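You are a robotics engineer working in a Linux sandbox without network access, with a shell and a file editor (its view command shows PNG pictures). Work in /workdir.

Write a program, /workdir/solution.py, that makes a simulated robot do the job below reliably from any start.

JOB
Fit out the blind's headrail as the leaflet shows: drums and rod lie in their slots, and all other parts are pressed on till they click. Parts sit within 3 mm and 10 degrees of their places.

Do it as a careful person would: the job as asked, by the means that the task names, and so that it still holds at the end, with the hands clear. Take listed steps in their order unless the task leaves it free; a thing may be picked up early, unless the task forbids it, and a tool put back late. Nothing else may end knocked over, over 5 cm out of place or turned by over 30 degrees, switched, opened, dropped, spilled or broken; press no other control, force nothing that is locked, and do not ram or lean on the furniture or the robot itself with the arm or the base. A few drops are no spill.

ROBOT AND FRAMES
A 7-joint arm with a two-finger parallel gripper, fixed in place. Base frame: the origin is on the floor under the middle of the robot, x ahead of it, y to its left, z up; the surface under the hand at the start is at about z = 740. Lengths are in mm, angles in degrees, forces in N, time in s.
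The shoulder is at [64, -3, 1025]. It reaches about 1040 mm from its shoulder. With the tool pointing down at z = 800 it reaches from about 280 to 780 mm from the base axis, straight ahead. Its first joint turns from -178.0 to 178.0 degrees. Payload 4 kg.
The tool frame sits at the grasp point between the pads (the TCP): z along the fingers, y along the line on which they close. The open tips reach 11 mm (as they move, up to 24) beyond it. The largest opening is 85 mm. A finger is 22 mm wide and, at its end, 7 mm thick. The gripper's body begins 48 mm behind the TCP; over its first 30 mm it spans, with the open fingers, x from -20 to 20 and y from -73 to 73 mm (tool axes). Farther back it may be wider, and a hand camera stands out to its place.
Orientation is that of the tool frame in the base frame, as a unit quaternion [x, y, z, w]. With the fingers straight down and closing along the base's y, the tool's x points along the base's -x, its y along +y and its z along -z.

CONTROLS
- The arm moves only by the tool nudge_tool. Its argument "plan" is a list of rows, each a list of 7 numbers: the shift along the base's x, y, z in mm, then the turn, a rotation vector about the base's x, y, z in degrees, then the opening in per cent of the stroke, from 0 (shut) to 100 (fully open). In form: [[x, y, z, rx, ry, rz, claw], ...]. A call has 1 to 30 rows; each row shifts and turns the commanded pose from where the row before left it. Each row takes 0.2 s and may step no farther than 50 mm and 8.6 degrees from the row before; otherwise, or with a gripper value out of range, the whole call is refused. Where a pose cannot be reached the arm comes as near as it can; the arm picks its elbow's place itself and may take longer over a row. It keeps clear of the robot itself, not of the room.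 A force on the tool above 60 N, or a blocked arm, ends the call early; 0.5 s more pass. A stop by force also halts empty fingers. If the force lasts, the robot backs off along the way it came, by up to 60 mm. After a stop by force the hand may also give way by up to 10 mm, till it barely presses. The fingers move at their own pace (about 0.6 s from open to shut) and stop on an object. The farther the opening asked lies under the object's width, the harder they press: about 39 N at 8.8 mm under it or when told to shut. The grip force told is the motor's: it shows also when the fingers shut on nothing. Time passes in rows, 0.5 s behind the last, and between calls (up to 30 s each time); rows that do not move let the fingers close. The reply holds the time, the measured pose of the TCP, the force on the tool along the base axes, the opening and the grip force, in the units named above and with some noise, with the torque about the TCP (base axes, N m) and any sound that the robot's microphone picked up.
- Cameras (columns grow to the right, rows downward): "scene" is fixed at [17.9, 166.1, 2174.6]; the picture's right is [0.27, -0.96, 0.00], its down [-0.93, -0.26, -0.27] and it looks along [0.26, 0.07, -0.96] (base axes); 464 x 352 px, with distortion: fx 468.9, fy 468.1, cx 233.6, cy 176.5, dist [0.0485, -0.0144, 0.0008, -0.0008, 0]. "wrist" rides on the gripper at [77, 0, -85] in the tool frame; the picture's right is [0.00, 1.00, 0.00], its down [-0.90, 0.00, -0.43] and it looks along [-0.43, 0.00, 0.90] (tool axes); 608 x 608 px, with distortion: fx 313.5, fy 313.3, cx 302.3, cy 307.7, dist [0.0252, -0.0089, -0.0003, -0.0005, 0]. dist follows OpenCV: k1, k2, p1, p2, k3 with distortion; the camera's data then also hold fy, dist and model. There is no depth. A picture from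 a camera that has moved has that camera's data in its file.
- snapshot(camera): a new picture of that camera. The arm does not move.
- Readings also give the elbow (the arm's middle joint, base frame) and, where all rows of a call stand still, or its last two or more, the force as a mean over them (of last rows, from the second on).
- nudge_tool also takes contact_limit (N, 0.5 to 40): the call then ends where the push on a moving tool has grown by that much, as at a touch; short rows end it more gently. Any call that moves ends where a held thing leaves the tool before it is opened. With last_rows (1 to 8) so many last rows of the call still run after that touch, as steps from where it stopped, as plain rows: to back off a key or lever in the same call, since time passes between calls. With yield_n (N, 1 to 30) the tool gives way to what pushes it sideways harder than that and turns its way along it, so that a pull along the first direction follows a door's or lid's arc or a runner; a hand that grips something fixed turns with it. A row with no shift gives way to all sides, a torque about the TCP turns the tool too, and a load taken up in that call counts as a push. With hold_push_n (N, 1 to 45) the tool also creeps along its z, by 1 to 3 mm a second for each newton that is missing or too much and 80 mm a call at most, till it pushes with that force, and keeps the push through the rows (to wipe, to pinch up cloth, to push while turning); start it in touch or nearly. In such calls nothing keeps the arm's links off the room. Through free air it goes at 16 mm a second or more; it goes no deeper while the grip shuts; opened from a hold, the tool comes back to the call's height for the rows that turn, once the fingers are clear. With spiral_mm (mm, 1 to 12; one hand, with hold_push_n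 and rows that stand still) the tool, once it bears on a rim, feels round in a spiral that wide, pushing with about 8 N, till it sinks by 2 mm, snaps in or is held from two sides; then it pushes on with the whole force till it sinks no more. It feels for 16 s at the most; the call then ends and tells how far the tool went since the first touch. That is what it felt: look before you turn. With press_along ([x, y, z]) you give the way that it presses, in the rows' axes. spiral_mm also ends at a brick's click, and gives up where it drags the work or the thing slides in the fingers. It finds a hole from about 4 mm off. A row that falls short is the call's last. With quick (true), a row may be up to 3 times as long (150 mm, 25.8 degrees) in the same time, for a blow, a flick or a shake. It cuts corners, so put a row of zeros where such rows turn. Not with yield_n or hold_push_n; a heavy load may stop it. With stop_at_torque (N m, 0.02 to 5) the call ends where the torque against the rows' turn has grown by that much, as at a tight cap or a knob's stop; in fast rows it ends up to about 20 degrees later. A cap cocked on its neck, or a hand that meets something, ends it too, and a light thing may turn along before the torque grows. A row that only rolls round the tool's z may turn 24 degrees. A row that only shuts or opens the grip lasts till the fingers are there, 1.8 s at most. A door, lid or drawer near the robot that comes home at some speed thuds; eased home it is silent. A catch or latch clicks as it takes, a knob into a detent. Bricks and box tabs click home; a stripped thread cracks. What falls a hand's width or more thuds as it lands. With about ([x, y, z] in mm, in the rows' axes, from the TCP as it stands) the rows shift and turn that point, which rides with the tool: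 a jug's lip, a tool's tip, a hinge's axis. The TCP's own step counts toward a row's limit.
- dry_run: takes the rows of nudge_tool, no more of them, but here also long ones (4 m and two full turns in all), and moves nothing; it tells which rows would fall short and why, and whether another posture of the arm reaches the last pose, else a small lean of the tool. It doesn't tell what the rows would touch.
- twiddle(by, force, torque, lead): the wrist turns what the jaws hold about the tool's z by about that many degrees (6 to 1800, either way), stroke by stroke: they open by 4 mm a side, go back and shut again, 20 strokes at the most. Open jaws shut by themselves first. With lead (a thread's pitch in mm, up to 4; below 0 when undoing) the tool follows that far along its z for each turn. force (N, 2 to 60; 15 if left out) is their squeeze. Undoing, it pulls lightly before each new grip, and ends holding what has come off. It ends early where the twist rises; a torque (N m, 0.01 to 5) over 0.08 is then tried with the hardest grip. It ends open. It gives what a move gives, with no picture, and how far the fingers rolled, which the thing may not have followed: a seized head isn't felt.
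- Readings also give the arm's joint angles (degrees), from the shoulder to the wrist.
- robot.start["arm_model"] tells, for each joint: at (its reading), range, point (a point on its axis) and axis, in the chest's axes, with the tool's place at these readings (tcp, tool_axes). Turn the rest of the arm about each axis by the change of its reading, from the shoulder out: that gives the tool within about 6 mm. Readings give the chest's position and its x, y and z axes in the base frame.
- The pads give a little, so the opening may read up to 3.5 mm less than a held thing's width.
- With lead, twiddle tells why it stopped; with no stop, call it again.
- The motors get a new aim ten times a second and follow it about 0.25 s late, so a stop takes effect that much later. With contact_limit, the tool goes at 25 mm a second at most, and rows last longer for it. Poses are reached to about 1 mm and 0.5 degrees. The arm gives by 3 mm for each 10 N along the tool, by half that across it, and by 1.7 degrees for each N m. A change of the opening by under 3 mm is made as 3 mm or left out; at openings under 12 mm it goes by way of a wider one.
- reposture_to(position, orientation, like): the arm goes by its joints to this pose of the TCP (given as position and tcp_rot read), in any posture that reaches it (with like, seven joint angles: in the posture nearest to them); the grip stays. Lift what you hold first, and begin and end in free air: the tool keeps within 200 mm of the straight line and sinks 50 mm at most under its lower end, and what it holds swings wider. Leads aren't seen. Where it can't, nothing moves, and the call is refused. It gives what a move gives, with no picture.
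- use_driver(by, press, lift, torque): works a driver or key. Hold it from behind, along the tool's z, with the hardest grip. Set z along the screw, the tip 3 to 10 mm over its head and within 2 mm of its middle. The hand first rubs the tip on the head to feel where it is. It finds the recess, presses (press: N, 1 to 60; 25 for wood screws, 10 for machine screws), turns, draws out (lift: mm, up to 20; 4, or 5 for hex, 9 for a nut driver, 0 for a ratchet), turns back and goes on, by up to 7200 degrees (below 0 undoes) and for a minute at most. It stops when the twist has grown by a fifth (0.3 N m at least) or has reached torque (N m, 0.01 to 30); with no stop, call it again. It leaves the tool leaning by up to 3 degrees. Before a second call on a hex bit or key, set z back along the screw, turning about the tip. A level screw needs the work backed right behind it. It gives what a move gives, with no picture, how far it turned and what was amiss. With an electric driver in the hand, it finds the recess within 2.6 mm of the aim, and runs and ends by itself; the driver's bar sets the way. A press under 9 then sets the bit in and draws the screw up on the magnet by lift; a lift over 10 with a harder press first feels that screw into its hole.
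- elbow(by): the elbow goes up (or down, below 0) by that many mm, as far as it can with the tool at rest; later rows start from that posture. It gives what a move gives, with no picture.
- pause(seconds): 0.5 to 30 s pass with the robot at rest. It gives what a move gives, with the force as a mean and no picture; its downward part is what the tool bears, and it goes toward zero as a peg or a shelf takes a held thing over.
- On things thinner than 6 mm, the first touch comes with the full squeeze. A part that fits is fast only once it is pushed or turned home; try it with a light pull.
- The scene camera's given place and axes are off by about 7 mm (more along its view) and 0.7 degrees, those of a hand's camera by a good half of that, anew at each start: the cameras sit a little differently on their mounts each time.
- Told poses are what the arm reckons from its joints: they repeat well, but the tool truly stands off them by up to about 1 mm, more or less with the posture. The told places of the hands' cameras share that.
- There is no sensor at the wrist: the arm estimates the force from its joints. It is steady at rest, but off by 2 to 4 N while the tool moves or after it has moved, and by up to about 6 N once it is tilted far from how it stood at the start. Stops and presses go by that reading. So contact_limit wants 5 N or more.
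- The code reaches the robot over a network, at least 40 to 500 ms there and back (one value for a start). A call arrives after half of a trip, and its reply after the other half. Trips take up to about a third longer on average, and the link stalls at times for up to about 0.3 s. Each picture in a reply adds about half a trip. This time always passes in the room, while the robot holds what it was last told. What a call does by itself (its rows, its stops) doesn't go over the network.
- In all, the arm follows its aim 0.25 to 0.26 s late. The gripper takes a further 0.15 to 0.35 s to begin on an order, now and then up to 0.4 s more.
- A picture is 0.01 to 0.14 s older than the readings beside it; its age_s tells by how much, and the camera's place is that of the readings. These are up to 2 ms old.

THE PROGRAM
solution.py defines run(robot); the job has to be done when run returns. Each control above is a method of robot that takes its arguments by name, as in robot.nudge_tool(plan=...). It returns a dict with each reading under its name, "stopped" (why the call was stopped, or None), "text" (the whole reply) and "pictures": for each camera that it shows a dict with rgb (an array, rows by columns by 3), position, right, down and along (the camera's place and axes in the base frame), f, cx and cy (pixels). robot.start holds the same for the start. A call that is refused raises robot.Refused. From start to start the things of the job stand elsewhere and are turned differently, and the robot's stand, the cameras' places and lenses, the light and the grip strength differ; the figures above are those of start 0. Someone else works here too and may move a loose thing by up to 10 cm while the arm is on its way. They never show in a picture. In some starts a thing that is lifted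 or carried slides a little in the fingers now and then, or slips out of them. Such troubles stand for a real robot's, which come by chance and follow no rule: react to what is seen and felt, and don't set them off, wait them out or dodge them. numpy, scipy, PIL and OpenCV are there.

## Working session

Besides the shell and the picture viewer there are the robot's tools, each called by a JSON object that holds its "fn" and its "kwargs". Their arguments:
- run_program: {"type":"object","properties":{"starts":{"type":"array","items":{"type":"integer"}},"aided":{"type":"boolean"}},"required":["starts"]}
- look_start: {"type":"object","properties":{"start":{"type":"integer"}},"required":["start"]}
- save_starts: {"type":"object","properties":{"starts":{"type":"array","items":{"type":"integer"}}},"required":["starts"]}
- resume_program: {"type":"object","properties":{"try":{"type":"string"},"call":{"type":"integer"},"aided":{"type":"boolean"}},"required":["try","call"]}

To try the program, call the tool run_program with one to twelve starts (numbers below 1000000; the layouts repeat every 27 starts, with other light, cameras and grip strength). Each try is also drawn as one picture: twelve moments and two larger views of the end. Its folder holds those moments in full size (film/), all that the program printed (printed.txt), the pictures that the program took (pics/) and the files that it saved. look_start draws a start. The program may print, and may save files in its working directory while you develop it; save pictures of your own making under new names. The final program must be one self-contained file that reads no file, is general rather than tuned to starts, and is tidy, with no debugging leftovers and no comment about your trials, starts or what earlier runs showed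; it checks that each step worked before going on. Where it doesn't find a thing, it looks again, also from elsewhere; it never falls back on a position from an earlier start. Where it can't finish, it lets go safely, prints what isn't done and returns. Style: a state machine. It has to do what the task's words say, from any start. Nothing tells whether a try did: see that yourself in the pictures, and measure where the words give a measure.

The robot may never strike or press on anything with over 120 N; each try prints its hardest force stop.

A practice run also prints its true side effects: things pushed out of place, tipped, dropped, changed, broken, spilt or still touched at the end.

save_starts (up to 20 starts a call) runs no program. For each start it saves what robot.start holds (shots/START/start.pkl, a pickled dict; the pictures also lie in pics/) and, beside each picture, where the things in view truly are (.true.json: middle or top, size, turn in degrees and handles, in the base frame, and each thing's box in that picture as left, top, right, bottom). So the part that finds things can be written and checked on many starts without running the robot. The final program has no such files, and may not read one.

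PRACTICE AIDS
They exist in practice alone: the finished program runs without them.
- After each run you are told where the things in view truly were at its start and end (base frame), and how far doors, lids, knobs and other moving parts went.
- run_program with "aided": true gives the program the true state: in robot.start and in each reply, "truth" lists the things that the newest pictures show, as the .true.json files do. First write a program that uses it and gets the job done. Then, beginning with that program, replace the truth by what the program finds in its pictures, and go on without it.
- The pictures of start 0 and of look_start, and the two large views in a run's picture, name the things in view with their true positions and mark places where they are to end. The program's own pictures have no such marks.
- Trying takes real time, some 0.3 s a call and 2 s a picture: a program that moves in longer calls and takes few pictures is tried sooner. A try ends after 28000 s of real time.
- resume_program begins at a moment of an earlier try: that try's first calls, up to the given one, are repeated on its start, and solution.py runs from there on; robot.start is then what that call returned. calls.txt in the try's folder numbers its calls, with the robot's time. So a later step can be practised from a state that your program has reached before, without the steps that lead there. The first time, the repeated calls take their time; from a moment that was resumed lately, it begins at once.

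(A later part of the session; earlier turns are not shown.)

```bash
cd /workdir && cat src/30_scene.py; cat dev/t48.py dev/t49.py dev/harness.py dev/drops.py dev/rec.py dev/ed.py
```

```text
# ------------------------------------------------------------------- finding the fixed things

def paleness(view):
    """The picture's blue, in which white stands out from wood; NaN on the gripper."""
    return np.where(view.cover(view.hand), np.nan, view.logarithm[..., 2]).astype(np.float32)


def search_bar(images, centre, cell, length, core, flank):
    """The likeliest level bar round a centre, and its score. The images are pairs of a view and
    values that are greater by 1 on the bar than beside it. Core and flank count cells across it."""
    half = 280
    axis = np.arange(-half, half) * cell
    points = (grid(axis, axis, [0]) + centre).reshape(2 * half, 2 * half, 3)
    maps = [np.where(view.frames(points), read(image, view.project(points)), np.nan).astype(np.float32)
            for view, image in images]
    best = 0, None
    for angle in np.arange(0, 180, 0.4 * cell):
        warp = cv2.getRotationMatrix2D((half, half), angle, 1)
        contrast = np.zeros(points.shape[:2], np.float32)
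        for image in maps:
            image = cv2.warpAffine(image, warp, image.shape, borderValue=np.nan)
            inside, outside = (sum(np.roll(image, k, 0) for k in rows) / len(rows) for rows in (core, (-1, 1)))
            ridge = inside - np.maximum(np.roll(outside, flank, 0), np.roll(outside, -flank, 0))
            contrast = np.fmax(contrast, np.minimum(ridge, 1))
        cells = length // cell
        score = 1.6 * cv2.blur(contrast, (cells, 1)) - 0.6 * cv2.blur(contrast, (cells + 40, 1))
        row, column = np.unravel_index(score.argmax(), score.shape)
        if score[row, column] > best[0]:
            back = cv2.invertAffineTransform(warp)
            y, x = (back @ [column, row, 1] - half) * cell
            best = score[row, column], frame(centre + [x, y, 0], Z, np.array([back[1, 0], back[0, 0], 0]))
    return best


def search_rail(views):
    """The likeliest pose of the rail, with its front to the robot, or None."""
    score, bar = search_bar([(view, paleness(view) / 0.6) for view in views], Z * (TABLE + 35),
                            4, 2 * RAIL_END, (-4, -2, 0, 2, 4), 14)
    if score < 0.5:
        return None
    return raised(bar, -35) @ turn(Z * 180 * (bar[:3, 3] @ bar[:3, 1] < 0))


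def search_leaflet(views, guess, across, along, angle, step):
    """The likeliest pose of the leaflet's pale board within these bounds of a guess."""
    foot, top = LEAFLET.pieces[0][1, :2]
    up, width = unit(top - foot), foot[0]
    rim = [(X * x, -up) for x in span(15 - width, width - 15, 25)]
    rim += [(X * x + top - foot, up) for x in span(15 - width, width - 15, 50)]
    rim += [(X * side * width + up * h, X * side) for side in (-1, 1) for h in span(15, 285, 25)]
    points, outward = map(np.array, zip(*rim))
    images = [paleness(view) for view in views]
    places = grid(span(-across, across, step), span(-along, along, step), [0]) @ guess[:3, :3].T
    poses, scores = [guess @ turn(Z * yaw) for yaw in span(-angle, angle, 0.3 * step)], []
    for pose in poses:
        contrast = np.zeros((len(places), len(points)), np.float32)
        inner, outer = (apply(pose, points + side * outward) + places[:, None] for side in (-step, step))
        for view, image in zip(views, images):
            rise = read(image, view.project(inner)) - read(image, view.project(outer))
            rise = np.where(view.frames(inner) & view.frames(outer), np.nan_to_num(rise), 0)
            contrast += np.clip(rise / 0.5, -0.5, 1)
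        scores.append(np.minimum(contrast, 1.5).mean(1))
    yaw, place = np.unravel_index(np.argmax(scores), np.shape(scores))
    return shift(places[place]) @ poses[yaw]


def pad_edges(view):
    return Edges(view, Shape(pad_pieces(view.opening)), view.tool, behind_hand=False)


def locate_pads(views):
    """Shift the hand camera to where the pads appear as they do in these views."""
    shifts = grid(*[span(-18, 18, 1.4)] * 3)
    score = sum(pad_edges(view).sharpness(view.tool, -shifts @ view.tool[:3, :3].T) for view in views)
    views[0].mount.pose = shift(shifts[score.argmax()]) @ views[0].mount.pose


def calibrate(views, rail, others=(), reaches=(5, 3, 2, 1.5, 1.5)):
    """Fit the hand camera's mount and the rail to the rail's and the pads' edges in some views,
    each of which may be a little off by itself. Returns the rail's pose and its edges' support."""
    mount, count = views[0].mount, len(views)
    spread = np.r_[[10] * 3, [0.7] * 3, 50, 50, 0.5, 0.05, 0.05, 10, [0.3] * 3 * count]
    strayed = np.zeros(len(spread))
    for reach in reaches:
        strayed[:6] = difference(np.eye(4), inv(mount.told) @ mount.pose)
        strayed[8] = rail[2, 3] - TABLE
        strayed[9:11] = np.degrees([rail[2, 1], -rail[2, 0]])
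        blocks = []
        for number, view in enumerate(views):
            for edges, pose in ((Edges(view, RAIL, rail, others), rail), (pad_edges(view), view.tool)):
                if len(edges):
                    world, slope, offsets, weights = edges.equations(pose, reach)
                    rows = np.zeros((len(world), len(spread)))
                    rows[:, :6] = -jacobian(world, slope, view.pose)
                    if pose is rail:
                        rows[:, 6:12] = jacobian(world, slope, rail)
                        rows[:, 12 + 3 * number:15 + 3 * number] = slope
                    blocks.append((rows, offsets, weights * (0.3 if pose is rail else 1 / count)))
        step = robust_step(*map(np.concatenate, zip(*blocks)), reach, strayed, spread)
        mount.pose = mount.pose @ twist(step[:6])
        rail = rail @ twist(step[6:12])
    return rail, np.concatenate([Edges(view, RAIL, rail, others).support(rail) for view in views])

from rec import *
D=pickle.load(open('/workdir/tmp/braces.pkl','rb'))
def cuts(view,pose):
    centre=pose@shift(BRACE.shape.centre); eye=unit(apply(inv(centre),view.eye))
    steps=span(-7,3,.2); a,b=np.meshgrid(steps,steps); out=[]
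    for y,z in ((-1,-1),(1,-1),(1,1),(-1,1)):
        pts=np.dstack([np.full_like(a,6.9*np.sign(eye[0])),y*(24.3+a),z*(24.3+b)])
        tone=read(view.tone,view.project(apply(centre,pts)),cv2.INTER_CUBIC)
        d=norm(tone-tone[(a<-3)&(b<-3)].mean(0),axis=2)
        contrast=min(d[(a>2)&(b<-3)].mean(),d[(b>2)&(a<-3)].mean())
        m=d<0.5*contrast
        _,lab=cv2.connectedComponents(m.astype(np.uint8)); m=lab==lab[10,10]
        ok=contrast>0.06 and view.shows(apply(centre,pts[-1:,-1]),view.hand).all()
        out.append((a[m].max()+b[m].max()-(a+b)[m].max(),contrast) if ok else (np.nan,contrast))
    return np.array(out),abs(eye[0])
for name,i,R,pose,nxt in D:
    rows=[cuts(at(R,k)[1],pose) for k in range(len(R['rec'])-1)]
    print(name[-8:],i,pose[2,:3].round(),nxt[:1],*[f'{f:.1f}{c[:,0].round(1)}' for c,f in rows if f>.3])
from rec import *
R=load('022_start128'); r,v,w=at(R,230); pl=Planner(w,Kinematics(R['start']))
for kind in SMALL:
    print(kind.name)
    for up in kind.distinct_ups:
        rest=raised(kind.resting(up),TABLE); res={}
        for way in pl.turnings(Part(kind,rest)):
            own=Heights([(kind.shape,rest)],np.zeros(3),100,.5)
            gs=[g for g in way.grips if way.admits(g) and above_table(rest@g.tool,g.width) and own.gap(apply(rest@g.tool,np.vstack(gripper_skin(round(g.width+9)))),1)>1]
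            k=tuple(way.pose[2,:3].round(1)+0.)
            if gs: res[k]=min(res.get(k,99),way.cost+min(g.cost for g in gs))
        print('  ',up.round(2),turns_left(up),'->',{str(np.array(k)):round(float(c)) for k,c in res.items()})


# ---- development harness
import pickle, time, builtins
np.set_printoptions(precision=2, suppress=True, linewidth=200)
_log = open('log.txt', 'w'); _rec = []; _job = [None]; _t = [0]
def print(*a):
    _log.write(' '.join(map(str, a)) + '\n'); _log.flush()
def _f(v): return '[' + ' '.join('%.1f' % x for x in v) + ']'
class _Robot:
    def __init__(s, r): s.r, s.start, s.Refused, s.n, s.pics = r, r.start, r.Refused, 0, 0
    def call(s, name, k):
        s.n += 1
        try: r = getattr(s.r, name)(**k)
        except s.Refused as e: print('    REFUSED', name, e, _f(k.get('position', [])), _f(k.get('like', [])), 'from', _f(_job[0].arm.joints)); raise
        _t[0] = r.get('t', _t[0])
        if name == 'snapshot':
            j = _job[0]; w = j.world
            _rec.append(dict(pic=r['pictures'][k['camera']], truth=r.get('truth'), opening=j.arm.opening, mount=j.arm.mount.pose.copy(), state=j._state, rail=w.rail, leaflet=w.leaflet, wood=w.wood,
                             parts=[(p.kind.name, p.pose, p.seat) for p in w.parts], held=j.held, kind=j.kind and j.kind.name, seat=j.seat, n=s.n))
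            print('    pic', len(_rec) - 1)
        else:
            what = _f(np.sum(k['plan'], 0)[:6]) + ' c%.0f' % k['plan'][-1][6] if name == 'nudge_tool' else name[:4]
            heard = [l for l in r['text'].split('\n') if 'heard' in l]
            print('    %d %s -> %s F%s o%.1f' % (s.n, what, _f(r['position']), _f(r.get('mean force', r['force'])), r['opening']), (r['stopped'] or '')[:90], *heard)
        return r
    def __getattr__(s, name): return lambda **k: s.call(name, k)
def _wrap(name):
    f = getattr(Job, name)
    def g(self):
        self._state = name; t = time.process_time()
        print(name.upper(), 't=%.0f' % _t[0], self.kind.name if self.kind else '', self.seat or '')
        r = f(self)
        if name == 'approach':
            p = self.plan; T = self.part.pose @ p.grip.tool
            print('  plan', 'seat' if p.seat else 'table', 'axis', _f(p.grip.tool[:3, 1]), 'lean %.0f>%.0f' % (angle_between(T[:3, 2], -Z), angle_between((p.target @ p.grip.tool)[:3, 2], -Z)), 'tip', _f(apply(p.grip.tool, [0, 0, tip_depth(p.grip.width)])), 'w%.1f' % p.grip.width, 'slack', p.room.slack, 'flat' if p.grip.flat else 'PINCH', 'edges %.2f' % self.part.match.edges, 'path', len(p.path))
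        if time.process_time() - t > 5: print('  cpu %.0f' % (time.process_time() - t))
        return r
    setattr(Job, name, g)
for _s in State:
    if hasattr(Job, _s.value): _wrap(_s.value)
_hp = Evidence.held_part
def _tr(self, part, *a, **k):
    p = _hp(self, part, *a, **k); T = inv(self.view.tool)
    print('  track', _f(difference(T @ part.pose, T @ p.pose)), 'edges %.2f colour %.2f' % (p.match.edges, p.match.colour)); return p
Evidence.held_part = _tr
_ras = Job.rail_as_seen
def _rs(self, *a, **k):
    r = _ras(self, *a, **k); S = shift(self.seat)
    print('  rail', _f(difference(S, inv(self.world.rail) @ r @ S))); return r
Job.rail_as_seen = _rs
_fit = fit
def fit(views, shape, pose, spread, *a, **k):
    r = _fit(views, shape, pose, spread, *a, **k)
    if _job[0]._state in ('verify', 'inspect') and shape is not RAIL: print('  verify', _f(difference(pose, r[0])), 'support %.2f' % r[1].mean(), len(r[1]))
    return r
def run(robot):
    import traceback
    job = _job[0] = Job(_Robot(robot)); job._state = ''
    try: job.run()
    except Exception: print(traceback.format_exc()); builtins.print(traceback.format_exc()[-600:])
    finally:
        for r in _rec: r['pic'] = dict(r['pic'], rgb=cv2.imencode('.png', np.asarray(r['pic']['rgb'], np.uint8))[1])
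        pickle.dump(dict(rec=_rec, told=job.arm.mount.told, start={k: v for k, v in robot.start.items() if k != 'pictures'}), open('rec.pkl', 'wb'))
        builtins.print('left', len(job.world.open_seats()), 'troubles', sum(job.troubles.values()), 'cpu %.0f' % time.process_time())
_study = World.study
def _st(self, part, views):
    ok = _study(self, part, views); p = self.parts[-1]
    print('  study', ok, *([p.kind.name, 'rough' * p.rough, 'at', _f(apply(inv(self.rail), p.middle)), 'up', _f(p.up), 'was', _f(part.up), 'moved %.1f' % norm(p.middle - part.middle), 'edges %.2f colour %.2f' % (p.match.edges, p.match.colour)] if ok else []))
    return ok
World.study = _st
_park = Job.park
def _pk(self):
    for x in (-200, 0, 200): self.pilot.look_at(apply(self.world.rail, [x, 0, 40]), 200)
    return _park(self)
Job.park = _pk
# ---- practice: let go of parts over the rail, to try the recovery
_dropped = set(); _lu = Job.line_up
def _drop(self):
    key = self.kind.name, self.seat
    rng = np.random.default_rng([int(abs(self.world.rail[0, 3]) * 0.2), len(self.world.open_seats())])
    if key not in _dropped and rng.random() < 0.5:
        _dropped.add(key)
        off = self.world.rail[:3, :2] @ (rng.uniform(-1, 1, 2) * [30, 12] * (rng.random() < 0.5))
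        print('DROP', key, _f(off))
        self.arm.move(shift(off) @ self.arm.aim)
        self.arm.set_fingers(self.width + 5); self.arm.run([np.zeros(6)] * 3); self.arm.set_fingers(0); self.check_hold()
    return _lu(self)
Job.line_up = _drop
from util import *
KINDS={k.name:k for k in ORDER}
def load(d):
    d=d if '/' in d else sorted(glob.glob(f'/workdir/runs/{d}*'))[0]
    return pickle.load(open(d+'/rec.pkl','rb'))
def at(R,i):
    r=R['rec'][i];m=Mount.__new__(Mount);m.told=R['told'];m.pose=r['mount']
    v=View(dict(r['pic'],rgb=cv2.imdecode(r['pic']['rgb'],1)),m,r['opening']);w=World();w.rail,w.leaflet,w.wood=r['rail'],r['leaflet'],r['wood']
    w.parts=[Part(KINDS[n],p,Match(0,1,1),.5,True,False,s) for n,p,s in r["parts"]];w.footings=[p[:3,3] for q in R["rec"][:i+1] for n,p,s in q["parts"] if not s];return r,v,w
def crop(im,u,h,k=1): 
    c=cv2.getRectSubPix(np.ascontiguousarray(im),(2*h,2*h),tuple(map(float,u)));return cv2.resize(c,None,fx=k,fy=k,interpolation=cv2.INTER_CUBIC) if k!=1 else c
def sub(f,a,b):
    s=open(f).read(); assert s.count(a)==1,(f,a,s.count(a)); open(f,'w').write(s.replace(a,b))
def between(f,a,b,new):
    s=open(f).read(); assert s.count(a)==1,(f,a,s.count(a)); i=s.index(a); j=s.index(b,i); open(f,'w').write(s[:i]+new+s[j:])
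H,SH,V,SC,P,HE,W,A,T,L,J=['/workdir/src/%s.py'%n for n in '00_head 10_shapes 20_view 30_scene 40_parts 45_heights 47_world 50_arm 55_pilot 60_planner 70_job'.split()]
```

```bash
cd /workdir/dev && export OMP_NUM_THREADS=1 && cat t46.py t47.py util.py; python3 t48.py; python3 t49.py
```

```text
# collect brace examine pairs from the aided runs
from rec import *
out=[]
for d in sorted(glob.glob('/workdir/runs/0[12]*')):
    if not os.path.exists(d+'/rec.pkl'): continue
    R=load(d); rec=R['rec']
    for i in range(len(rec)-2):
        if rec[i]['state']=='examine' and rec[i]['kind']=='end brace' and rec[i+1]['state'] in('examine','approach') and rec[i-1]['state']!='examine':
            j=i+1+(rec[i+1]['state']=='examine')
            if rec[j]['state']!='approach' or not rec[j]['truth']: continue
            r,v,w=at(R,j); ps=[p for p in w.parts if p.kind is BRACE and not p.seat]
            if not ps: continue
            p=min(ps,key=lambda p:norm((p.middle-v.tool[:3,3])[:2]))
            nxt=[t['tilt'] for k in range(j,min(j+6,len(rec))) if rec[k]['state'] in('set_down','carry') for t in rec[k]['truth'] or [] if 'brace' in t['name'] and norm(np.subtract(t['centre'],rec[k]['pic']['position']))<190 and not (t['centre'][2]==782)]
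            keep=dict(R,rec=[rec[k] for k in range(i,j+1)])
            out.append((os.path.basename(d),i,keep,p.pose,nxt[:2])); print(out[-1][0],i,j-i,p.up.round(1),nxt[:2])
pickle.dump(out,open('/workdir/tmp/braces.pkl','wb'))
from rec import *
D=pickle.load(open('/workdir/tmp/braces.pkl','rb'));ims=[]
sel=[d for d in D if abs(d[3][2,0])>.9 and d[0].startswith('022')]
for name,i,R,pose,nxt in [d for d in sel if d[4][0]>170]+[d for d in sel if d[4][0]<10][:4]:
    s=np.sign(pose[2,0]); col=[]
    for k in range(len(R['rec'])):
        r,v,w=at(R,k); K=5
        P=grid([6.9*s],np.arange(-32,32,1/K),np.arange(55,-9,-1/K)).reshape(64*K,64*K,3).transpose(1,0,2)
        im=read(np.ascontiguousarray(v.rgb[:,:,::-1]),v.project(apply(pose,P)),cv2.INTER_CUBIC)
        col.append(label((255*(im/255)**.8).astype(np.uint8),f'{name[-3:]}:{i+k} {nxt[0]}'))
    ims.append(np.vstack(col))
sheet(ims,6)
import sys,json,pickle,glob,os,time
sys.path.insert(0,'/workdir/dev')
from sol import *
import sol
np.set_printoptions(precision=2,suppress=True,linewidth=160)
def loadpic(path):
    p=json.load(open(path.replace('.png','.json')));p['rgb']=cv2.imread(path)[:,:,::-1].copy();return p
def start(n): return pickle.load(open(f'/workdir/shots/{n}/start.pkl','rb'))
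def tool0(s):
    m=s['arm_model'];T=np.eye(4);a=np.array(m['tool_axes']);return frame(np.add(m['tcp'],s['chest position']),a[2],a[0])
def overlay(view,bodies,k=1,col=(0,255,0),img=None,others=(),gamma=1):
    o=img if img is not None else cv2.resize((255*(view.rgb[:,:,::-1]/255)**gamma).astype(np.uint8),None,fx=k,fy=k,interpolation=cv2.INTER_CUBIC)
    for sh,T in bodies:
        e=Edges(view,sh,T,others)
        if len(e):
            for u in (e.place(T)[1]+.5)*k-.5: cv2.circle(o,tuple(int(round(a*8)) for a in u),5 if k<2 else 8,col,-1,cv2.LINE_AA,3)
    return o
def sheet(ims,cols,path='/workdir/tmp/a.png'):
    h=max(i.shape[0] for i in ims);w=max(i.shape[1] for i in ims)
    ims=[cv2.copyMakeBorder(i,0,h-i.shape[0],0,w-i.shape[1],0) for i in ims]
    while len(ims)%cols: ims.append(np.zeros_like(ims[0]))
    cv2.imwrite(path,np.vstack([np.hstack(ims[i:i+cols]) for i in range(0,len(ims),cols)]))
def label(im,t,at=(4,16),col=(0,255,255),s=.5):
    im=np.ascontiguousarray(im);cv2.putText(im,str(t),at,0,s,(0,0,0),3);cv2.putText(im,str(t),at,0,s,col,1);return im
SETS=sorted(glob.glob('/workdir/runs/00[78]_start*'),key=lambda d:int(d.split('start')[1]))
def dataset(d):
    D=pickle.load(open(d+'/data.pkl','rb'));m=Mount.__new__(Mount);m.told=D['told'];m.pose=D['mount']
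    D['views']=[View(p,m,o) for p,t,o in D['log']];D['truth']=[t for p,t,o in D['log']];D['n']=int(d.split('start')[1]);return D
def topdown(v,T,x0,x1,y0,y1,z,k=2):
    P=grid(np.arange(y1,y0,-1/k),np.arange(x0,x1,1/k),[z])[:,[1,0,2]].reshape(len(np.arange(y1,y0,-1/k)),-1,3)
    return read(np.ascontiguousarray(v.rgb[:,:,::-1]),v.project(apply(T,P)),cv2.INTER_CUBIC)
6_start0 126 [ 1. -0. -0.] [0] 1.0[1.8 1.8 0.8 0.2]
6_start0 130 [-0. -0.  1.] [0]
6_start0 135 [ 1. -0. -0.] [1] 1.0[1.8 2.  0.4 0.6]
6_start0 139 [-0.  0.  1.] [0]
8_start2 100 [ 1. -0.  0.] [90] 1.0[1.8 1.6 0.6 0.6]
8_start2 104 [ 1. -0.  0.] [1] 1.0[2.  1.6 0.6 1. ]
8_start2 108 [-0.  0.  1.] [0]
8_start2 113 [ 1. -0. -0.] [0] 1.0[2.  2.  0.4 0.6]
8_start2 117 [ 0. -0.  1.] [0]
start109 102 [ 1. -0.  0.] [0] 1.0[1.6 2.  0.6 1. ]
start109 106 [-0.  0.  1.] [0]
start109 111 [ 1.  0. -0.] [0] 1.0[1.8 2.2 0.6 1.2]
start109 115 [0. 0. 1.] [0]
start111 130 [ 1.  0. -0.] [0] 1.0[2.  2.  0.8 0.8]
start111 134 [-0.  0.  1.] [0]
start111 139 [ 1. -0. -0.] [1] 1.0[2.  1.8 0.6 0.8]
start111 143 [-0.  0.  1.] [0]
start112 142 [1. 0. 0.] [90] 1.0[2.  1.8 1.2 0.8]
start112 146 [1. 0. 0.] [1] 1.0[1.8 1.6 1.2 0.8]
start112 150 [-0.  0.  1.] [1]
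start112 155 [ 1. -0.  0.] [0] 1.0[2.  2.2 0.8 0.6]
start112 159 [-0.  0.  1.] [0]
start113 114 [ 1. -0. -0.] [0] 1.0[2.  2.2 0.6 0.6]
start113 118 [ 0. -0.  1.] [0]
start113 123 [ 1.  0. -0.] [1] 1.0[1.8 2.  0.8 0.4]
start113 127 [0. 0. 1.] [0]
start115 105 [ 1. -0.  0.] [180] 1.0[0.4 0.6 1.8 2. ]
start115 109 [-0. -1.  0.] [90]
start115 113 [ 1.  0. -0.] [0] 0.8[1.6 1.8 0.4 0.6] 1.0[1.4 1.8 0.6 0.8]
start115 118 [-0.  0.  1.] [0]
start115 127 [-0. -1. -0.] [0]
start115 131 [ 0. -0.  1.] [0]
start116 93 [ 1.  0. -0.] [90] 1.0[1.4 2.2 0.6 0.8]
start116 97 [ 1. -0.  0.] [0] 1.0[1.4 2.  0.6 0.6]
start116 101 [0. 0. 1.] [0]
start116 106 [ 1.  0. -0.] [0] 1.0[1.4 1.8 0.8 0.6]
start116 110 [-0.  0.  1.] [0]
start117 117 [ 1. -0.  0.] [0] 1.0[1.6 1.8 0.6 0.8]
start117 121 [-0. -0.  1.] [0]
start117 127 [ 1. -0. -0.] [0] 1.0[1.8 2.2 0.8 0.4]
start117 131 [ 0. -0.  1.] [0]
start119 297 [ 1. -0.  0.] [90] 0.9[1.4 2.  0.6 0.8] 0.9[2.2 1.8 1.  1. ]
start119 302 [1. 0. 0.] [0] 0.9[2.  1.8 1.2 0.6] 0.9[1.8 2.  1.  1. ]
start119 307 [-0. -0.  1.] [0]
start119 313 [ 1.  0. -0.] [0] 0.9[2.2 1.8 0.6 0.6] 1.0[2.  2.  0.8 1.2]
start119 318 [-0.  0.  1.] [0]
start119 323 [ 0. -0.  1.] [1] 0.8[0.  1.8 0.4 0.6]
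start119 328 [-0.  0.  1.] [0]
start122 131 [ 1. -0. -0.] [0] 0.9[1.8 1.8 0.4 1. ] 1.0[1.6 2.  1.  0.8]
start122 136 [-0.  0.  1.] [0]
start122 142 [1. 0. 0.] [0] 0.9[1.8 1.6 0.8 1. ] 1.0[2.  1.8 1.  1. ]
start122 147 [-0. -0.  1.] [0]
start123 117 [ 1.  0. -0.] [0] 0.9[2.2 2.2 0.4 0.6] 1.0[2.  2.  0.6 0.6]
start123 122 [-0.  0.  1.] [1]
start123 128 [ 1.  0. -0.] [0] 0.9[1.8 1.8 0.6 1.2] 1.0[1.8 2.2 0.8 1. ]
start123 133 [ 0. -0.  1.] [0]
start124 135 [ 0. -0.  1.] [0]
start124 141 [ 1. -0. -0.] [179] 0.9[0.6 0.8 1.8 1.6] 1.0[0.6 0.8 1.6 1.8]
start124 151 [ 0. -1. -0.] [0] 0.3[1.6 2.8 4.4 1. ]
start124 156 [ 0. -0.  1.] [0] 0.3[3.8 3.6 1.2 0.6]
start125 159 [1. 0. 0.] [90] 0.9[1.8 2.2 0.4 4.2] 1.0[2.4 2.  0.6 1. ]
start125 164 [1. 0. 0.] [0] 0.9[1.6 2.2 0.8 0.8] 1.0[2.  1.8 0.6 0.8]
start125 169 [-0. -0.  1.] [0]
start125 175 [ 1. -0. -0.] [0] 0.9[2.  1.8 0.8 0.4] 1.0[1.8 2.2 1.4 0.8]
start125 180 [-0. -0.  1.] [0] 0.3[1.2 4.  nan 1.6]
start126 143 [ 1.  0. -0.] [0] 0.9[0.  1.4 1.  0.6] 0.9[2.2 2.  0.4 0.8]
start126 148 [ 0. -0.  1.] [0]
start126 154 [ 1. -0.  0.] [90] 0.9[1.4 2.  0.6 0.6] 0.9[2.  1.4 1.  0.8]
start126 159 [ 1. -0.  0.] [0] 0.9[1.8 1.8 0.6 0.2] 1.0[1.6 1.8 0.6 0.6]
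start126 164 [0. 0. 1.] [0]
start127 137 [ 1.  0. -0.] [90] 1.0[2.  1.8 1.  0.6] 0.9[1.4 2.  1.  0.8]
start127 142 [1. 0. 0.] [0] 0.9[1.8 1.6 0.8 1. ] 0.9[2.  2.2 1.  0.8]
start127 147 [-0.  0.  1.] [0]
start127 153 [ 1.  0. -0.] [0] 0.9[2.  2.  1.  0.8] 1.0[2. 2. 1. 1.]
start127 158 [-0.  0.  1.] [0]
start128 135 [ 1. -0. -0.] [4] 0.9[1.4 2.  0.4 1. ] 1.0[1.8 2.2 1.  0.6]
start128 140 [-0.  0.  1.] [0]
start128 146 [1. 0. 0.] [176] 0.9[0.8 1.2 1.6 1.8] 1.0[0.8 0.8 2.  2. ]
start128 151 [-0.  0.  1.] [180]
start129 133 [1. 0. 0.] [0] 0.9[1.6 2.  0.4 0.4] 1.0[2.  1.8 0.8 0.8]
start129 138 [-0.  0.  1.] [0]
start129 144 [ 1.  0. -0.] [3] 0.9[5.8 1.6 0.6 0.6] 1.0[2.  2.  1.  0.8]
start129 149 [ 0. -0.  1.] [0]
drum cradle
   [0. 0. 1.] 0 -> {'[0. 0. 1.]': 10}
   [1. 0. 0.] 1 -> {'[0. 0. 1.]': 14, '[1. 0. 0.]': 21}
   [-0.  1.  0.] 1 -> {'[0. 0. 1.]': 12, '[0. 1. 0.]': 21}
   [ 0.  0. -1.] 2 -> {'[1. 0. 0.]': 23, '[0. 1. 0.]': 20, '[ 0. -1.  0.]': 20, '[ 0.  0. -1.]': 30, '[-1.  0.  0.]': 23}
tilt gear
   [1. 0. 0.] 1 -> {'[1. 0. 0.]': 20, '[0. 0. 1.]': 11}
   [0. 0. 1.] 0 -> {'[0. 0. 1.]': 10}
   [-0. -1. -0.] 1 -> {'[0. 0. 1.]': 11, '[ 0. -1.  0.]': 21}
   [-0. -0. -1.] 2 -> {'[1. 0. 0.]': 21, '[ 0. -1.  0.]': 21, '[ 0.  0. -1.]': 31, '[-1.  0.  0.]': 21, '[0. 1. 0.]': 21}
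   [-1.  0.  0.] 1 -> {'[0. 0. 1.]': 10, '[-1.  0.  0.]': 20}
   [ 0.  1. -0.] 1 -> {'[0. 0. 1.]': 11, '[0. 1. 0.]': 21}
cord lock
   [1. 0. 0.] 1 -> {'[1. 0. 0.]': 20, '[0. 0. 1.]': 10}
   [0. 0. 1.] 0 -> {'[0. 0. 1.]': 10}
   [-0.  1. -0.] 1 -> {'[0. 0. 1.]': 11, '[0. 1. 0.]': 21}
   [-0. -0. -1.] 2 -> {'[1. 0. 0.]': 21, '[0. 1. 0.]': 21, '[-1.  0.  0.]': 21, '[ 0.  0. -1.]': 30, '[ 0. -1.  0.]': 21}
ladder drum
   [ 1.  0. -0.] 1 -> {'[1. 0. 0.]': 20, '[0. 0. 1.]': 11}
   [ 0.    0.71 -0.71] 2 -> {'[ 0.   0.7 -0.7]': 34, '[ 0.  0. -1.]': 34, '[0. 1. 0.]': 24, '[0.  0.7 0.7]': 24}
   [ 0.  0. -1.] 2 -> {'[1. 0. 0.]': 21, '[ 0.   0.7 -0.7]': 33, '[ 0.  0. -1.]': 31, '[0. 1. 0.]': 24, '[ 0.  -0.7 -0.7]': 33, '[ 0. -1.  0.]': 24, '[-1.  0.  0.]': 21}
   [-0.  1. -0.] 1 -> {'[0. 1. 0.]': 23, '[0.  0.7 0.7]': 24, '[0. 0. 1.]': 14}
   [0.   0.71 0.71] 1 -> {'[0. 1. 0.]': 24, '[0.  0.7 0.7]': 24, '[0. 0. 1.]': 14}
   [0. 0. 1.] 0 -> {'[0. 0. 1.]': 11}
drum clip
   [-0. -0.  1.] 0 -> {'[0. 0. 1.]': 11}
   [ 1. -0. -0.] 1 -> {'[0. 0. 1.]': 12, '[1. 0. 0.]': 21}
   [0. 1. 0.] 1 -> {'[0. 0. 1.]': 11, '[0. 1. 0.]': 21}
   [-0. -0. -1.] 2 -> {'[1. 0. 0.]': 21, '[0. 1. 0.]': 21, '[ 0.  0. -1.]': 31, '[ 0.   0.7 -0.7]': 31, '[-1.  0.  0.]': 21, '[ 0. -1.  0.]': 21, '[ 0.  -0.7 -0.7]': 31}
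   [ 0.    0.73 -0.68] 2 -> {'[0. 1. 0.]': 21, '[ 0.  0. -1.]': 31, '[ 0.   0.7 -0.7]': 31}
end brace
   [1. 0. 0.] 1 -> {'[1. 0. 0.]': 21, '[0. 0. 1.]': 12}
   [-0. -1.  0.] 1 -> {'[ 0. -1.  0.]': 21, '[0. 0. 1.]': 11}
   [ 0.  0. -1.] 2 -> {'[1. 0. 0.]': 23, '[ 0. -1.  0.]': 21, '[ 0.  0. -1.]': 30, '[-1.  0.  0.]': 23, '[0. 1. 0.]': 21}
   [0. 0. 1.] 0 -> {'[0. 0. 1.]': 11}
valance hook
   [-0. -0.  1.] 0 -> {'[0. 0. 1.]': 11}
   [-0.    0.82 -0.57] 2 -> {'[ 0.   0.8 -0.6]': 31}
   [1. 0. 0.] 1 -> {'[0. 0. 1.]': 14, '[1. 0. 0.]': 23}
   [-1.  0.  0.] 1 -> {'[0. 0. 1.]': 14, '[-1.  0.  0.]': 23}
   [-0. -1. -0.] 1 -> {'[0. 0. 1.]': 14, '[ 0. -1.  0.]': 22}
   [-0. -0. -1.] 2 -> {'[1. 0. 0.]': 24, '[-1.  0.  0.]': 24, '[ 0. -1.  0.]': 23, '[ 0.  0. -1.]': 30}
```

```bash
cd /workdir/runs/022_start128 && grep -n "INSERT" log.txt | sed -n 1,40p; cat ../../dev/lg.sh ../../dev/tr.sh; awk '/INSERT.*end brace \(269/{p=1} p{print; if(++n>40) exit}' log.txt | cut -c1-190
```

```text
57:INSERT t=118 drum cradle (-155, 0, 18)
145:INSERT t=259 drum cradle (0, 0, 18)
196:INSERT t=330 drum cradle (155, 0, 18)
321:INSERT t=518 tilt gear (-222, 0, 18)
412:INSERT t=651 cord lock (223.5, 0, 18)
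504:INSERT t=776 ladder drum (-155, 0, 26.2)
552:INSERT t=832 ladder drum (0, 0, 26.2)
594:INSERT t=882 ladder drum (155, 0, 26.2)
640:INSERT t=944 tilt rod (-12.5, 0, 36.5)
740:INSERT t=1110 drum clip (-155, 0, 35.3)
826:INSERT t=1223 drum clip (0, 0, 35.3)
952:INSERT t=1383 drum clip (155, 0, 35.3)
1055:INSERT t=1509 end brace (-269, 0, 18)
1143:INSERT t=1640 end brace (269, 0, 18)
1179:INSERT t=1678 end brace (269, 0, 18)
1255:INSERT t=1750 end brace (269, 0, 18)
1337:INSERT t=1841 end brace (269, 0, 18)
1482:INSERT t=2012 valance hook (-195, -26.8, 38.8)
#!/bin/bash
# brief log: no call lines except stops / sounds
f=$(ls -d /workdir/runs/$1*/log.txt | head -1)
awk '/^    [0-9]+ /{ if ($0 ~ /heard|stopped|left/ && $0 !~ /changed by as much/) print; next } /^    pic/{printf "[p%s]", $2; next} /^CHOOSE|cpu/{next} {print}' $f | cut -c1-${2:-170}
#!/bin/bash
# troubles only, with line numbers
for f in /workdir/runs/$1*/log.txt; do echo "== $f" | sed 's/.workdir.runs.//'; awk '/^    pic/{p=$2} /^[A-Z_]+ t=/{s=$1" "$2} /^[a-z]+( [a-z]+)?: |^Not done|Error/{k=$0; if (k==last) n++; else { if (n) print "   (x" n+1 ")"; n=0; print NR, "p" p, s, substr($0,1,110)}; last=k} END{if (n) print "   (x" n+1 ")"}' $f; done
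INSERT t=1640 end brace (269, 0, 18)
    786 [-0.2 0.1 0.0 -0.0 0.0 0.0] c0 -> [561.8 208.8 851.0] F[-1.2 -2.0 2.5] o14.0 
    787 [-0.1 0.0 -32.8 -0.0 0.1 -0.0] c0 -> [561.9 208.7 817.9] F[-1.3 -1.0 2.2] o14.0 
    788 [-0.1 0.1 -15.0 0.0 0.1 -0.0] c0 -> [561.7 209.2 804.4] F[0.7 0.0 3.6] o14.0 
    789 [0.0 0.0 -2.0 0.0 0.0 0.0] c0 -> [561.8 209.2 804.3] F[-0.2 -0.3 7.3] o14.0 
    790 [0.0 0.0 -2.0 0.0 0.0 0.0] c0 -> [561.9 209.2 804.3] F[-1.4 -0.6 11.1] o14.0 
    791 [0.0 0.0 -2.0 0.0 0.0 0.0] c0 -> [561.9 209.2 804.3] F[-2.5 -0.9 14.6] o14.0 
    792 [0.0 0.0 -2.0 0.0 0.0 0.0] c0 -> [561.9 209.2 804.3] F[-3.6 -1.2 18.2] o14.0 
    793 [0.0 0.0 -2.0 0.0 0.0 0.0] c0 -> [561.9 209.2 804.3] F[-4.8 -1.5 21.8] o14.0 
    794 [0.0 0.0 -2.0 0.0 0.0 0.0] c0 -> [562.0 209.2 804.3] F[-5.9 -1.4 25.3] o14.0 
    795 [0.0 0.0 -2.0 0.0 0.0 0.0] c0 -> [562.0 209.1 804.2] F[-7.0 -1.7 28.8] o14.0 
    796 [0.0 0.0 -2.0 0.0 0.0 0.0] c0 -> [562.0 209.1 804.2] F[-8.2 -2.1 32.2] o14.0 
    797 [0.0 0.0 -2.0 0.0 0.0 0.0] c0 -> [562.2 209.0 802.9] F[-10.3 -3.2 34.3] o14.0 
    798 [0.0 0.0 -2.0 0.0 0.0 0.0] c0 -> [562.5 209.3 801.1] F[-9.3 -2.6 35.0] o14.0 
    799 [0.0 0.0 -2.0 0.0 0.0 0.0] c0 -> [563.0 209.5 799.1] F[-9.9 -3.2 35.0] o14.0 
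    800 [0.0 0.0 -2.0 0.0 0.0 0.0] c0 -> [563.1 210.0 797.1] F[-8.0 -1.9 34.8] o14.0 
    801 [0.0 0.0 16.7 0.0 0.0 0.0] c0 -> [562.4 209.5 797.3] F[2.8 -1.0 4.1] o14.0 
    802 [0.0 0.0 8.0 0.0 0.0 0.0] c0 -> [562.0 209.9 803.0] F[2.5 3.3 -2.2] o14.0 
    803 [0.0 0.0 5.0 0.0 0.0 0.0] c0 -> [562.0 210.2 808.4] F[2.1 1.5 0.1] o14.0 
    pic 156
  track [4.7 0.0 -8.4 0.1 4.8 -0.1] edges 0.80 colour 0.72
end brace: it has moved in the fingers
RECOVER t=1670 end brace (269, 0, 18)
    805 [0.0 0.0 54.6 0.0 0.0 0.0] c0 -> [561.8 209.0 863.6] F[-1.3 -0.6 -2.9] o14.0 
    pic 157
  track [-2.4 -0.1 1.7 0.1 -1.5 -0.1] edges 0.79 colour 0.80
CARRY t=1672 end brace (269, 0, 18)
    807 [-0.1 -0.6 0.4 2.3 -2.0 -0.3] c0 -> [562.2 208.6 863.8] F[0.3 -0.9 1.3] o14.0 
    pic 158
  track [-0.2 -0.0 0.1 -0.0 -0.1 0.1] edges 0.84 colour 0.80
LINE_UP t=1674 end brace (269, 0, 18)
    809 [-0.2 0.0 0.0 0.0 0.0 0.1] c0 -> [562.2 208.6 863.7] F[0.3 -0.8 1.2] o14.0 
    810 [-0.2 0.0 -19.8 0.1 -0.0 0.1] c0 -> [561.4 208.1 843.5] F[0.7 -0.4 2.2] o14.0 
    pic 159
  track [0.1 0.0 -0.1 -0.0 0.0 0.2] edges 0.83 colour 0.80
  rail [-0.2 0.4 -0.7 0.0 0.0 0.0]
INSERT t=1678 end brace (269, 0, 18)
    812 [0.8 1.1 0.0 0.1 -0.0 -0.1] c0 -> [562.7 209.8 844.0] F[-0.2 -2.9 0.4] o14.0 
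    813 [-0.1 -0.0 -32.5 0.0 0.0 -0.1] c0 -> [561.6 209.6 833.8] F[0.9 -0.5 0.9] o14.0 stopped in row 6: the force on the tool changed by as much as was asked; the commanded pos
    814 [0.0 0.0 0.0 0.0 0.0 0.0] c0 -> [561.9 209.6 833.8] F[1.0 -0.6 0.8] o14.0 
    815 [0.0 0.0 5.0 0.0 0.0 0.0] c0 -> [562.1 209.6 838.8] F[-0.5 0.8 -0.4] o14.0 
```

```bash
cd /workdir/runs/022_start128 && sed -n 1337,1385p log.txt | cut -c1-190; cd /workdir/dev; ./tr.sh 022
```

```text
INSERT t=1841 end brace (269, 0, 18)
    927 [-0.4 0.2 0.0 -0.0 0.0 -0.0] c0 -> [561.9 208.9 850.5] F[0.2 -2.1 0.5] o14.0 
    928 [-0.1 0.1 -32.6 -0.1 0.0 -0.0] c0 -> [561.8 208.9 842.0] F[-1.3 -1.2 2.2] o14.0 stopped in row 6: the force on the tool changed by as much as was asked; the commanded pos
    929 [0.0 0.0 0.0 0.0 0.0 0.0] c0 -> [561.8 208.9 842.0] F[-1.1 -1.2 1.9] o14.0 
    930 [0.0 0.0 5.0 0.0 0.0 0.0] c0 -> [561.5 209.0 846.8] F[-0.5 -1.3 -2.2] o14.0 
    pic 186
  track [1.6 0.1 1.3 -0.1 2.7 -0.2] edges 0.74 colour 0.80
    932 [-0.8 -0.3 0.0 -0.2 0.1 -0.0] c0 -> [561.0 208.5 846.8] F[-2.4 -2.0 -1.5] o14.0 
    933 [-0.0 0.0 -29.2 0.1 -0.1 -0.0] c0 -> [561.1 208.3 842.0] F[-0.6 -0.7 0.5] o14.0 stopped in row 4: the force on the tool changed by as much as was asked; the commanded pos
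    934 [0.0 0.0 0.0 0.0 0.0 0.0] c0 -> [561.2 208.4 842.0] F[-0.5 -0.6 0.2] o14.0 
    935 [0.0 0.0 5.0 0.0 0.0 0.0] c0 -> [561.3 208.4 846.8] F[-2.5 -1.4 -2.0] o14.0 
    pic 187
  track [2.0 -0.1 0.9 0.1 3.1 -0.2] edges 0.75 colour 0.79
    937 [0.8 1.4 0.0 0.0 -0.0 -0.1] c0 -> [561.0 210.5 846.7] F[0.7 -2.8 -0.8] o14.0 
    938 [0.3 -0.2 -29.2 0.0 -0.0 -0.0] c0 -> [561.5 209.7 842.0] F[-0.3 -0.7 1.0] o14.0 stopped in row 5: the force on the tool changed by as much as was asked; the commanded pos
    939 [0.0 0.0 0.0 0.0 0.0 0.0] c0 -> [561.5 209.8 842.0] F[0.2 -0.1 -0.9] o14.0 
    940 [0.0 0.0 5.0 0.0 0.0 0.0] c0 -> [562.0 209.8 846.9] F[-1.4 -0.8 -1.0] o14.0 
    pic 188
  track [1.6 0.0 1.4 -0.0 2.8 -0.2] edges 0.74 colour 0.80
    942 [-1.3 -1.7 0.0 0.0 -0.0 -0.1] c0 -> [560.9 208.2 846.9] F[-1.6 -1.2 -0.3] o14.0 
    943 [-0.2 -0.0 -29.3 0.0 -0.0 -0.0] c0 -> [560.7 208.0 841.5] F[-2.0 -0.5 1.9] o14.0 stopped in row 5: the force on the tool changed by as much as was asked; the commanded pos
    944 [0.0 0.0 0.0 0.0 0.0 0.0] c0 -> [560.8 208.0 841.7] F[-2.2 -0.7 1.7] o14.0 
    945 [0.0 0.0 5.0 0.0 0.0 0.0] c0 -> [560.9 208.6 846.8] F[0.3 -0.2 -2.3] o14.0 
    pic 189
  track [2.0 0.1 0.8 -0.1 3.1 -0.2] edges 0.75 colour 0.79
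    947 [-0.0 1.7 0.0 0.1 -0.1 -0.1] c0 -> [560.3 209.9 846.7] F[-1.5 -0.9 -0.3] o14.0 
    948 [0.1 -0.0 -28.9 0.0 -0.0 0.1] c0 -> [560.4 210.2 842.0] F[-0.7 -1.0 2.4] o14.0 stopped in row 4: the force on the tool changed by as much as was asked; the commanded pos
    949 [0.0 0.0 0.0 0.0 0.0 0.0] c0 -> [560.4 210.2 842.0] F[-0.5 -0.8 1.9] o14.0 
    950 [0.0 0.0 5.0 0.0 0.0 0.0] c0 -> [560.3 209.8 846.8] F[-0.4 -1.1 -0.7] o14.0 
    pic 190
  track [2.4 -0.4 0.4 0.5 3.1 -0.4] edges 0.78 colour 0.79
    952 [1.8 -1.6 0.0 0.0 -0.0 0.4] c0 -> [562.3 208.9 847.0] F[-2.2 -1.4 -2.1] o14.0 
    953 [-0.0 -0.1 -29.3 0.0 -0.0 -0.0] c0 -> [562.3 208.8 841.9] F[-1.2 -1.5 1.5] o14.0 stopped in row 4: the force on the tool changed by as much as was asked; the commanded pos
    954 [0.0 0.0 0.0 0.0 0.0 0.0] c0 -> [562.4 208.8 841.9] F[-1.2 -1.3 1.4] o14.0 
    955 [0.0 0.0 5.0 0.0 0.0 0.0] c0 -> [562.3 208.7 846.7] F[0.6 -2.6 -0.3] o14.0 
    pic 191
  track [1.7 -0.0 1.1 -0.0 2.8 -0.2] edges 0.76 colour 0.80
    957 [0.3 1.5 0.0 0.0 -0.0 -0.1] c0 -> [562.6 209.4 846.4] F[-0.8 -2.3 0.0] o14.0 
    958 [-0.0 0.3 -29.0 0.0 -0.0 -0.0] c0 -> [562.2 209.9 841.9] F[-0.3 -1.1 2.5] o14.0 stopped in row 5: the force on the tool changed by as much as was asked; the commanded pos
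    959 [0.0 0.0 0.0 0.0 0.0 0.0] c0 -> [562.4 209.8 841.9] F[-0.1 -1.0 2.5] o14.0 
    960 [0.0 0.0 5.0 0.0 0.0 0.0] c0 -> [562.7 210.1 846.8] F[0.0 0.3 -1.6] o14.0 
    pic 192
  track [2.1 0.0 1.0 -0.0 3.3 -0.2] edges 0.74 colour 0.80
    962 [-2.3 -0.7 0.0 0.0 -0.0 -0.1] c0 -> [560.5 209.0 846.7] F[-0.2 1.0 -1.2] o14.0 
    963 [-0.1 0.1 -29.1 0.0 -0.0 -0.0] c0 -> [560.5 209.5 842.0] F[1.4 -1.7 1.0] o14.0 stopped in row 4: the force on the tool changed by as much as was asked; the commanded pos
    964 [0.0 0.0 0.0 0.0 0.0 0.0] c0 -> [560.5 209.5 842.0] F[1.4 -1.7 0.9] o14.0 
    965 [0.0 0.0 5.0 0.0 0.0 0.0] c0 -> [560.3 209.3 846.9] F[-1.2 -0.1 -1.1] o14.0 
    pic 193
  track [1.7 -0.3 0.3 0.3 0.1 -0.5] edges 0.68 colour 0.79
== 022_start122/log.txt
88 p17 APPROACH t=155 drum cradle: it has moved
== 022_start123/log.txt
522 p74 VERIFY t=713 tilt rod: it does not lie in its seat
537 p75 GRASP t=733 tilt rod: the fingers did not shut on it as planned
== 022_start124/log.txt
340 p47 SET_DOWN t=567 cord lock: it touched down too early
387 p53 CARRY t=640 cord lock: it slipped out of the fingers
455 p63 EXAMINE t=717 ladder drum: it does not lie where it was seen
   (x3)
== 022_start125/log.txt
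129 p22 GRASP t=229 drum cradle: the fingers did not shut on it as planned
== 022_start126/log.txt
650 p91 GRASP t=877 drum clip: the fingers did not shut on it as planned
680 p95 CARRY t=921 drum clip: it slipped out of the fingers
   (x3)
1554 p209 CARRY t=2081 valance hook: it slipped out of the fingers
== 022_start127/log.txt
217 p33 EXAMINE t=337 tilt gear: it does not lie where it was seen
558 p79 VERIFY t=848 tilt rod: it does not lie in its seat
574 p80 GRASP t=875 tilt rod: the fingers did not shut on it as planned
   (x2)
== 022_start128/log.txt
242 p35 CARRY t=389 tilt gear: it slipped out of the fingers
1164 p156 INSERT t=1640 end brace: it has moved in the fingers
1240 p169 INSERT t=1678 end brace: it does not go in
1287 p177 INSERT t=1750 end brace: it has moved in the fingers
1529 p210 SET_DOWN t=2067 valance hook: it touched down too early
1532 p210 RECOVER t=2071 valance hook: it slipped out of the fingers
   (x2)
2800 p399 CARRY t=3564 valance hook: there is no place to set it down
2822 p400 RECOVER t=3566 AttributeError: 'NoneType' object has no attribute 'grip'
== 022_start129/log.txt
679 p98 CARRY t=974 drum clip: it slipped out of the fingers
```

```bash
cd /workdir/runs/022_start128 && sed -n 1386,1436p log.txt | cut -c1-150; grep -h -B3 "heard: snap" ../022_start12[2-7]/log.txt | grep "heard: snap" | sed 's/.*F\[\(.*\)\] o.*/\1/' | awk '{print $3}' | sort -n | tr '\n' ' '
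```

```text
    967 [1.1 -1.6 0.0 -0.2 0.2 -0.1] c0 -> [562.1 207.4 846.9] F[-1.6 0.9 -0.6] o14.0 
    968 [-0.2 0.1 -29.3 0.1 -0.0 -0.1] c0 -> [561.1 207.6 841.7] F[-0.4 1.4 -0.1] o14.0 stopped in row 4: the force on the tool changed by as much as 
    969 [0.0 0.0 0.0 0.0 0.0 0.0] c0 -> [561.2 207.6 841.9] F[-0.5 1.2 -0.0] o14.0 
    970 [0.0 0.0 5.0 0.0 0.0 0.0] c0 -> [561.4 207.9 847.0] F[-0.8 -0.3 -1.7] o14.0 
    pic 194
  track [2.2 -0.0 1.0 -0.0 3.6 -0.1] edges 0.77 colour 0.80
    972 [-1.4 -0.2 0.0 0.2 -0.2 -0.2] c0 -> [560.1 207.5 847.2] F[-0.6 -0.1 -0.3] o14.0 
    973 [-0.1 -0.0 -29.2 -0.1 0.1 0.1] c0 -> [559.6 207.9 817.2] F[-0.2 -0.6 3.1] o14.0 
    974 [0.0 -0.1 -14.8 -0.1 0.1 0.1] c0 -> [560.4 207.4 804.1] F[-1.8 -1.1 3.6] o14.0 
    975 [0.0 0.0 -2.0 0.0 0.0 0.0] c0 -> [560.5 207.5 804.0] F[-2.9 -1.3 7.6] o14.0 
    976 [0.0 0.0 -2.0 0.0 0.0 0.0] c0 -> [560.6 207.6 804.0] F[-4.1 -1.7 11.2] o14.0 
    977 [0.0 0.0 -2.0 0.0 0.0 0.0] c0 -> [560.6 207.6 804.0] F[-5.4 -2.2 14.7] o14.0 
    978 [0.0 0.0 -2.0 0.0 0.0 0.0] c0 -> [560.7 207.6 804.0] F[-6.5 -2.7 18.2] o14.0 
    979 [0.0 0.0 -2.0 0.0 0.0 0.0] c0 -> [560.7 207.6 804.0] F[-7.6 -3.1 21.7] o14.0 
    980 [0.0 0.0 -2.0 0.0 0.0 0.0] c0 -> [560.7 207.6 803.9] F[-7.5 -2.4 24.6] o14.0 
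    981 [0.0 0.0 -2.0 0.0 0.0 0.0] c0 -> [560.7 207.6 803.9] F[-7.6 -3.4 27.7] o14.0 
    982 [0.0 0.0 -2.0 0.0 0.0 0.0] c0 -> [560.8 207.6 803.8] F[-9.0 -3.9 31.1] o14.0 
    983 [0.0 0.0 -2.0 0.0 0.0 0.0] c0 -> [560.8 207.7 803.4] F[-9.9 -4.1 34.4] o14.0 
    984 [0.0 0.0 -2.0 0.0 0.0 0.0] c0 -> [561.2 207.9 801.8] F[-9.7 -4.0 34.5] o14.0 
    985 [0.0 0.0 -2.0 0.0 0.0 0.0] c0 -> [561.5 208.5 799.8] F[-9.0 -4.7 33.5] o14.0 
    986 [0.0 0.0 -2.0 0.0 0.0 0.0] c0 -> [561.9 208.6 798.4] F[-8.6 -3.4 34.8] o14.0 
    987 [0.0 0.0 18.3 0.0 0.0 0.0] c0 -> [561.2 208.4 798.0] F[0.8 0.8 3.4] o14.0 
    988 [0.0 0.0 8.0 0.0 0.0 0.0] c0 -> [561.0 208.5 802.8] F[2.0 0.7 0.8] o14.0 stopped in row 6: the force on the tool changed by as much as was ask
    989 [0.0 0.0 0.0 0.0 0.0 0.0] c0 -> [561.0 208.5 802.8] F[2.1 0.8 0.9] o14.0 
    990 [0.0 0.0 0.0 0.0 0.0 0.0] c23 -> [559.8 207.1 802.6] F[0.5 0.8 -0.2] o20.0 
    991 [0.0 0.0 10.0 0.0 0.0 0.0] c23 -> [559.8 207.4 813.0] F[-2.7 -1.2 -0.1] o20.0 
    992 [0.0 0.0 39.2 0.0 0.0 0.0] c23 -> [560.3 207.9 851.9] F[-0.7 -1.4 -0.9] o20.0 
  cpu 7
VERIFY t=1930 end brace (269, 0, 18)
    pic 195
  rail [-0.5 -0.7 -0.8 0.0 0.0 -0.1]
  verify [2.1 1.4 -0.9 2.5 -3.1 0.2] support 0.87 102
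CHOOSE t=1930 end brace (269, 0, 18)
EXAMINE t=1930 valance hook (-195, -26.8, 38.8)
    994 [-136.4 -45.7 4.7 -8.6 12.7 -20.2] c23 -> [424.0 161.8 856.6] F[-0.8 -0.8 0.1] o20.0 
    pic 196
    996 [-45.1 -20.3 -27.5 12.6 -27.1 0.1] c23 -> [378.9 141.6 829.9] F[0.6 -0.1 0.5] o20.0 
    pic 197
  study True valance hook  at [210.8 -104.8 9.7] up [1.0 0.0 0.0] was [1.0 0.0 0.0] moved 0.5 edges 0.69 colour 0.93
CHOOSE t=1935 valance hook (-195, -26.8, 38.8)
APPROACH t=1935 valance hook (-195, -26.8, 38.8)
    998 [0.0 0.0 0.0 0.0 0.0 0.0] c30 -> [379.0 141.7 829.7] F[0.5 -0.2 0.5] o26.0 
    999 [54.0 47.6 8.7 -31.8 -0.4 132.0] c30 -> [431.2 189.0 838.1] F[-2.2 -1.4 1.3] o26.0 
    pic 198
  plan table axis [0.0 1.0 0.0] lean 25>65 tip [-3.3 0.0 22.7] w9.8 slack 16 flat edges 0.73 path 11
GRASP t=1948 valance hook (-195, -26.8, 38.8)
    1001 [2.6 0.3 0.0 0.1 -0.0 -0.5] c30 -> [434.1 189.7 838.1] F[-2.0 -1.5 1.0] o26.0 
    1002 [-0.1 -0.1 -47.7 0.0 -0.0 0.0] c30 -> [433.8 189.3 790.6] F[-3.0 -0.8 3.8] o26.0 
    1003 [0.0 0.0 -22.2 0.0 -0.0 0.1] c30 -> [433.9 189.7 768.0] F[1.2 -1.1 -0.2] o26.0 
    1004 [0.0 0.0 0.0 0.0 0.0 0.0] c0 -> [433.8 189.7 768.1] F[-0.6 -1.2 -0.3] o10.0 
    1005 [0.0 0.0 3.0 0.0 0.0 0.0] c0 -> [433.9 189.6 770.9] F[-0.9 -0.4 1.0] o10.0 
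12.1 12.3 14.2 14.2 14.3 14.8 14.9 14.9 14.9 14.9 15.1 15.1 15.6 15.7 15.7 16.1 16.1 16.1 16.1 16.1 16.2 16.3 16.3 16.3 16.4 16.5 16.6 16.8 16.8 17.0 17.0 17.3 17.4 17.4 17.4 17.5 17.5 17.5 17.6 17.7 17.7 17.7 17.8 17.8 17.9 17.9 18.0 18.0 18.0 18.0 18.0 18.1 18.2 18.3 18.4 18.5 18.6 18.6 18.6 18.8 18.9 19.4 19.4 19.5 19.8 19.9 20.0 20.1 20.2 20.3 20.3 20.4 20.4 20.5 20.6 20.7 20.8 22.1 
```

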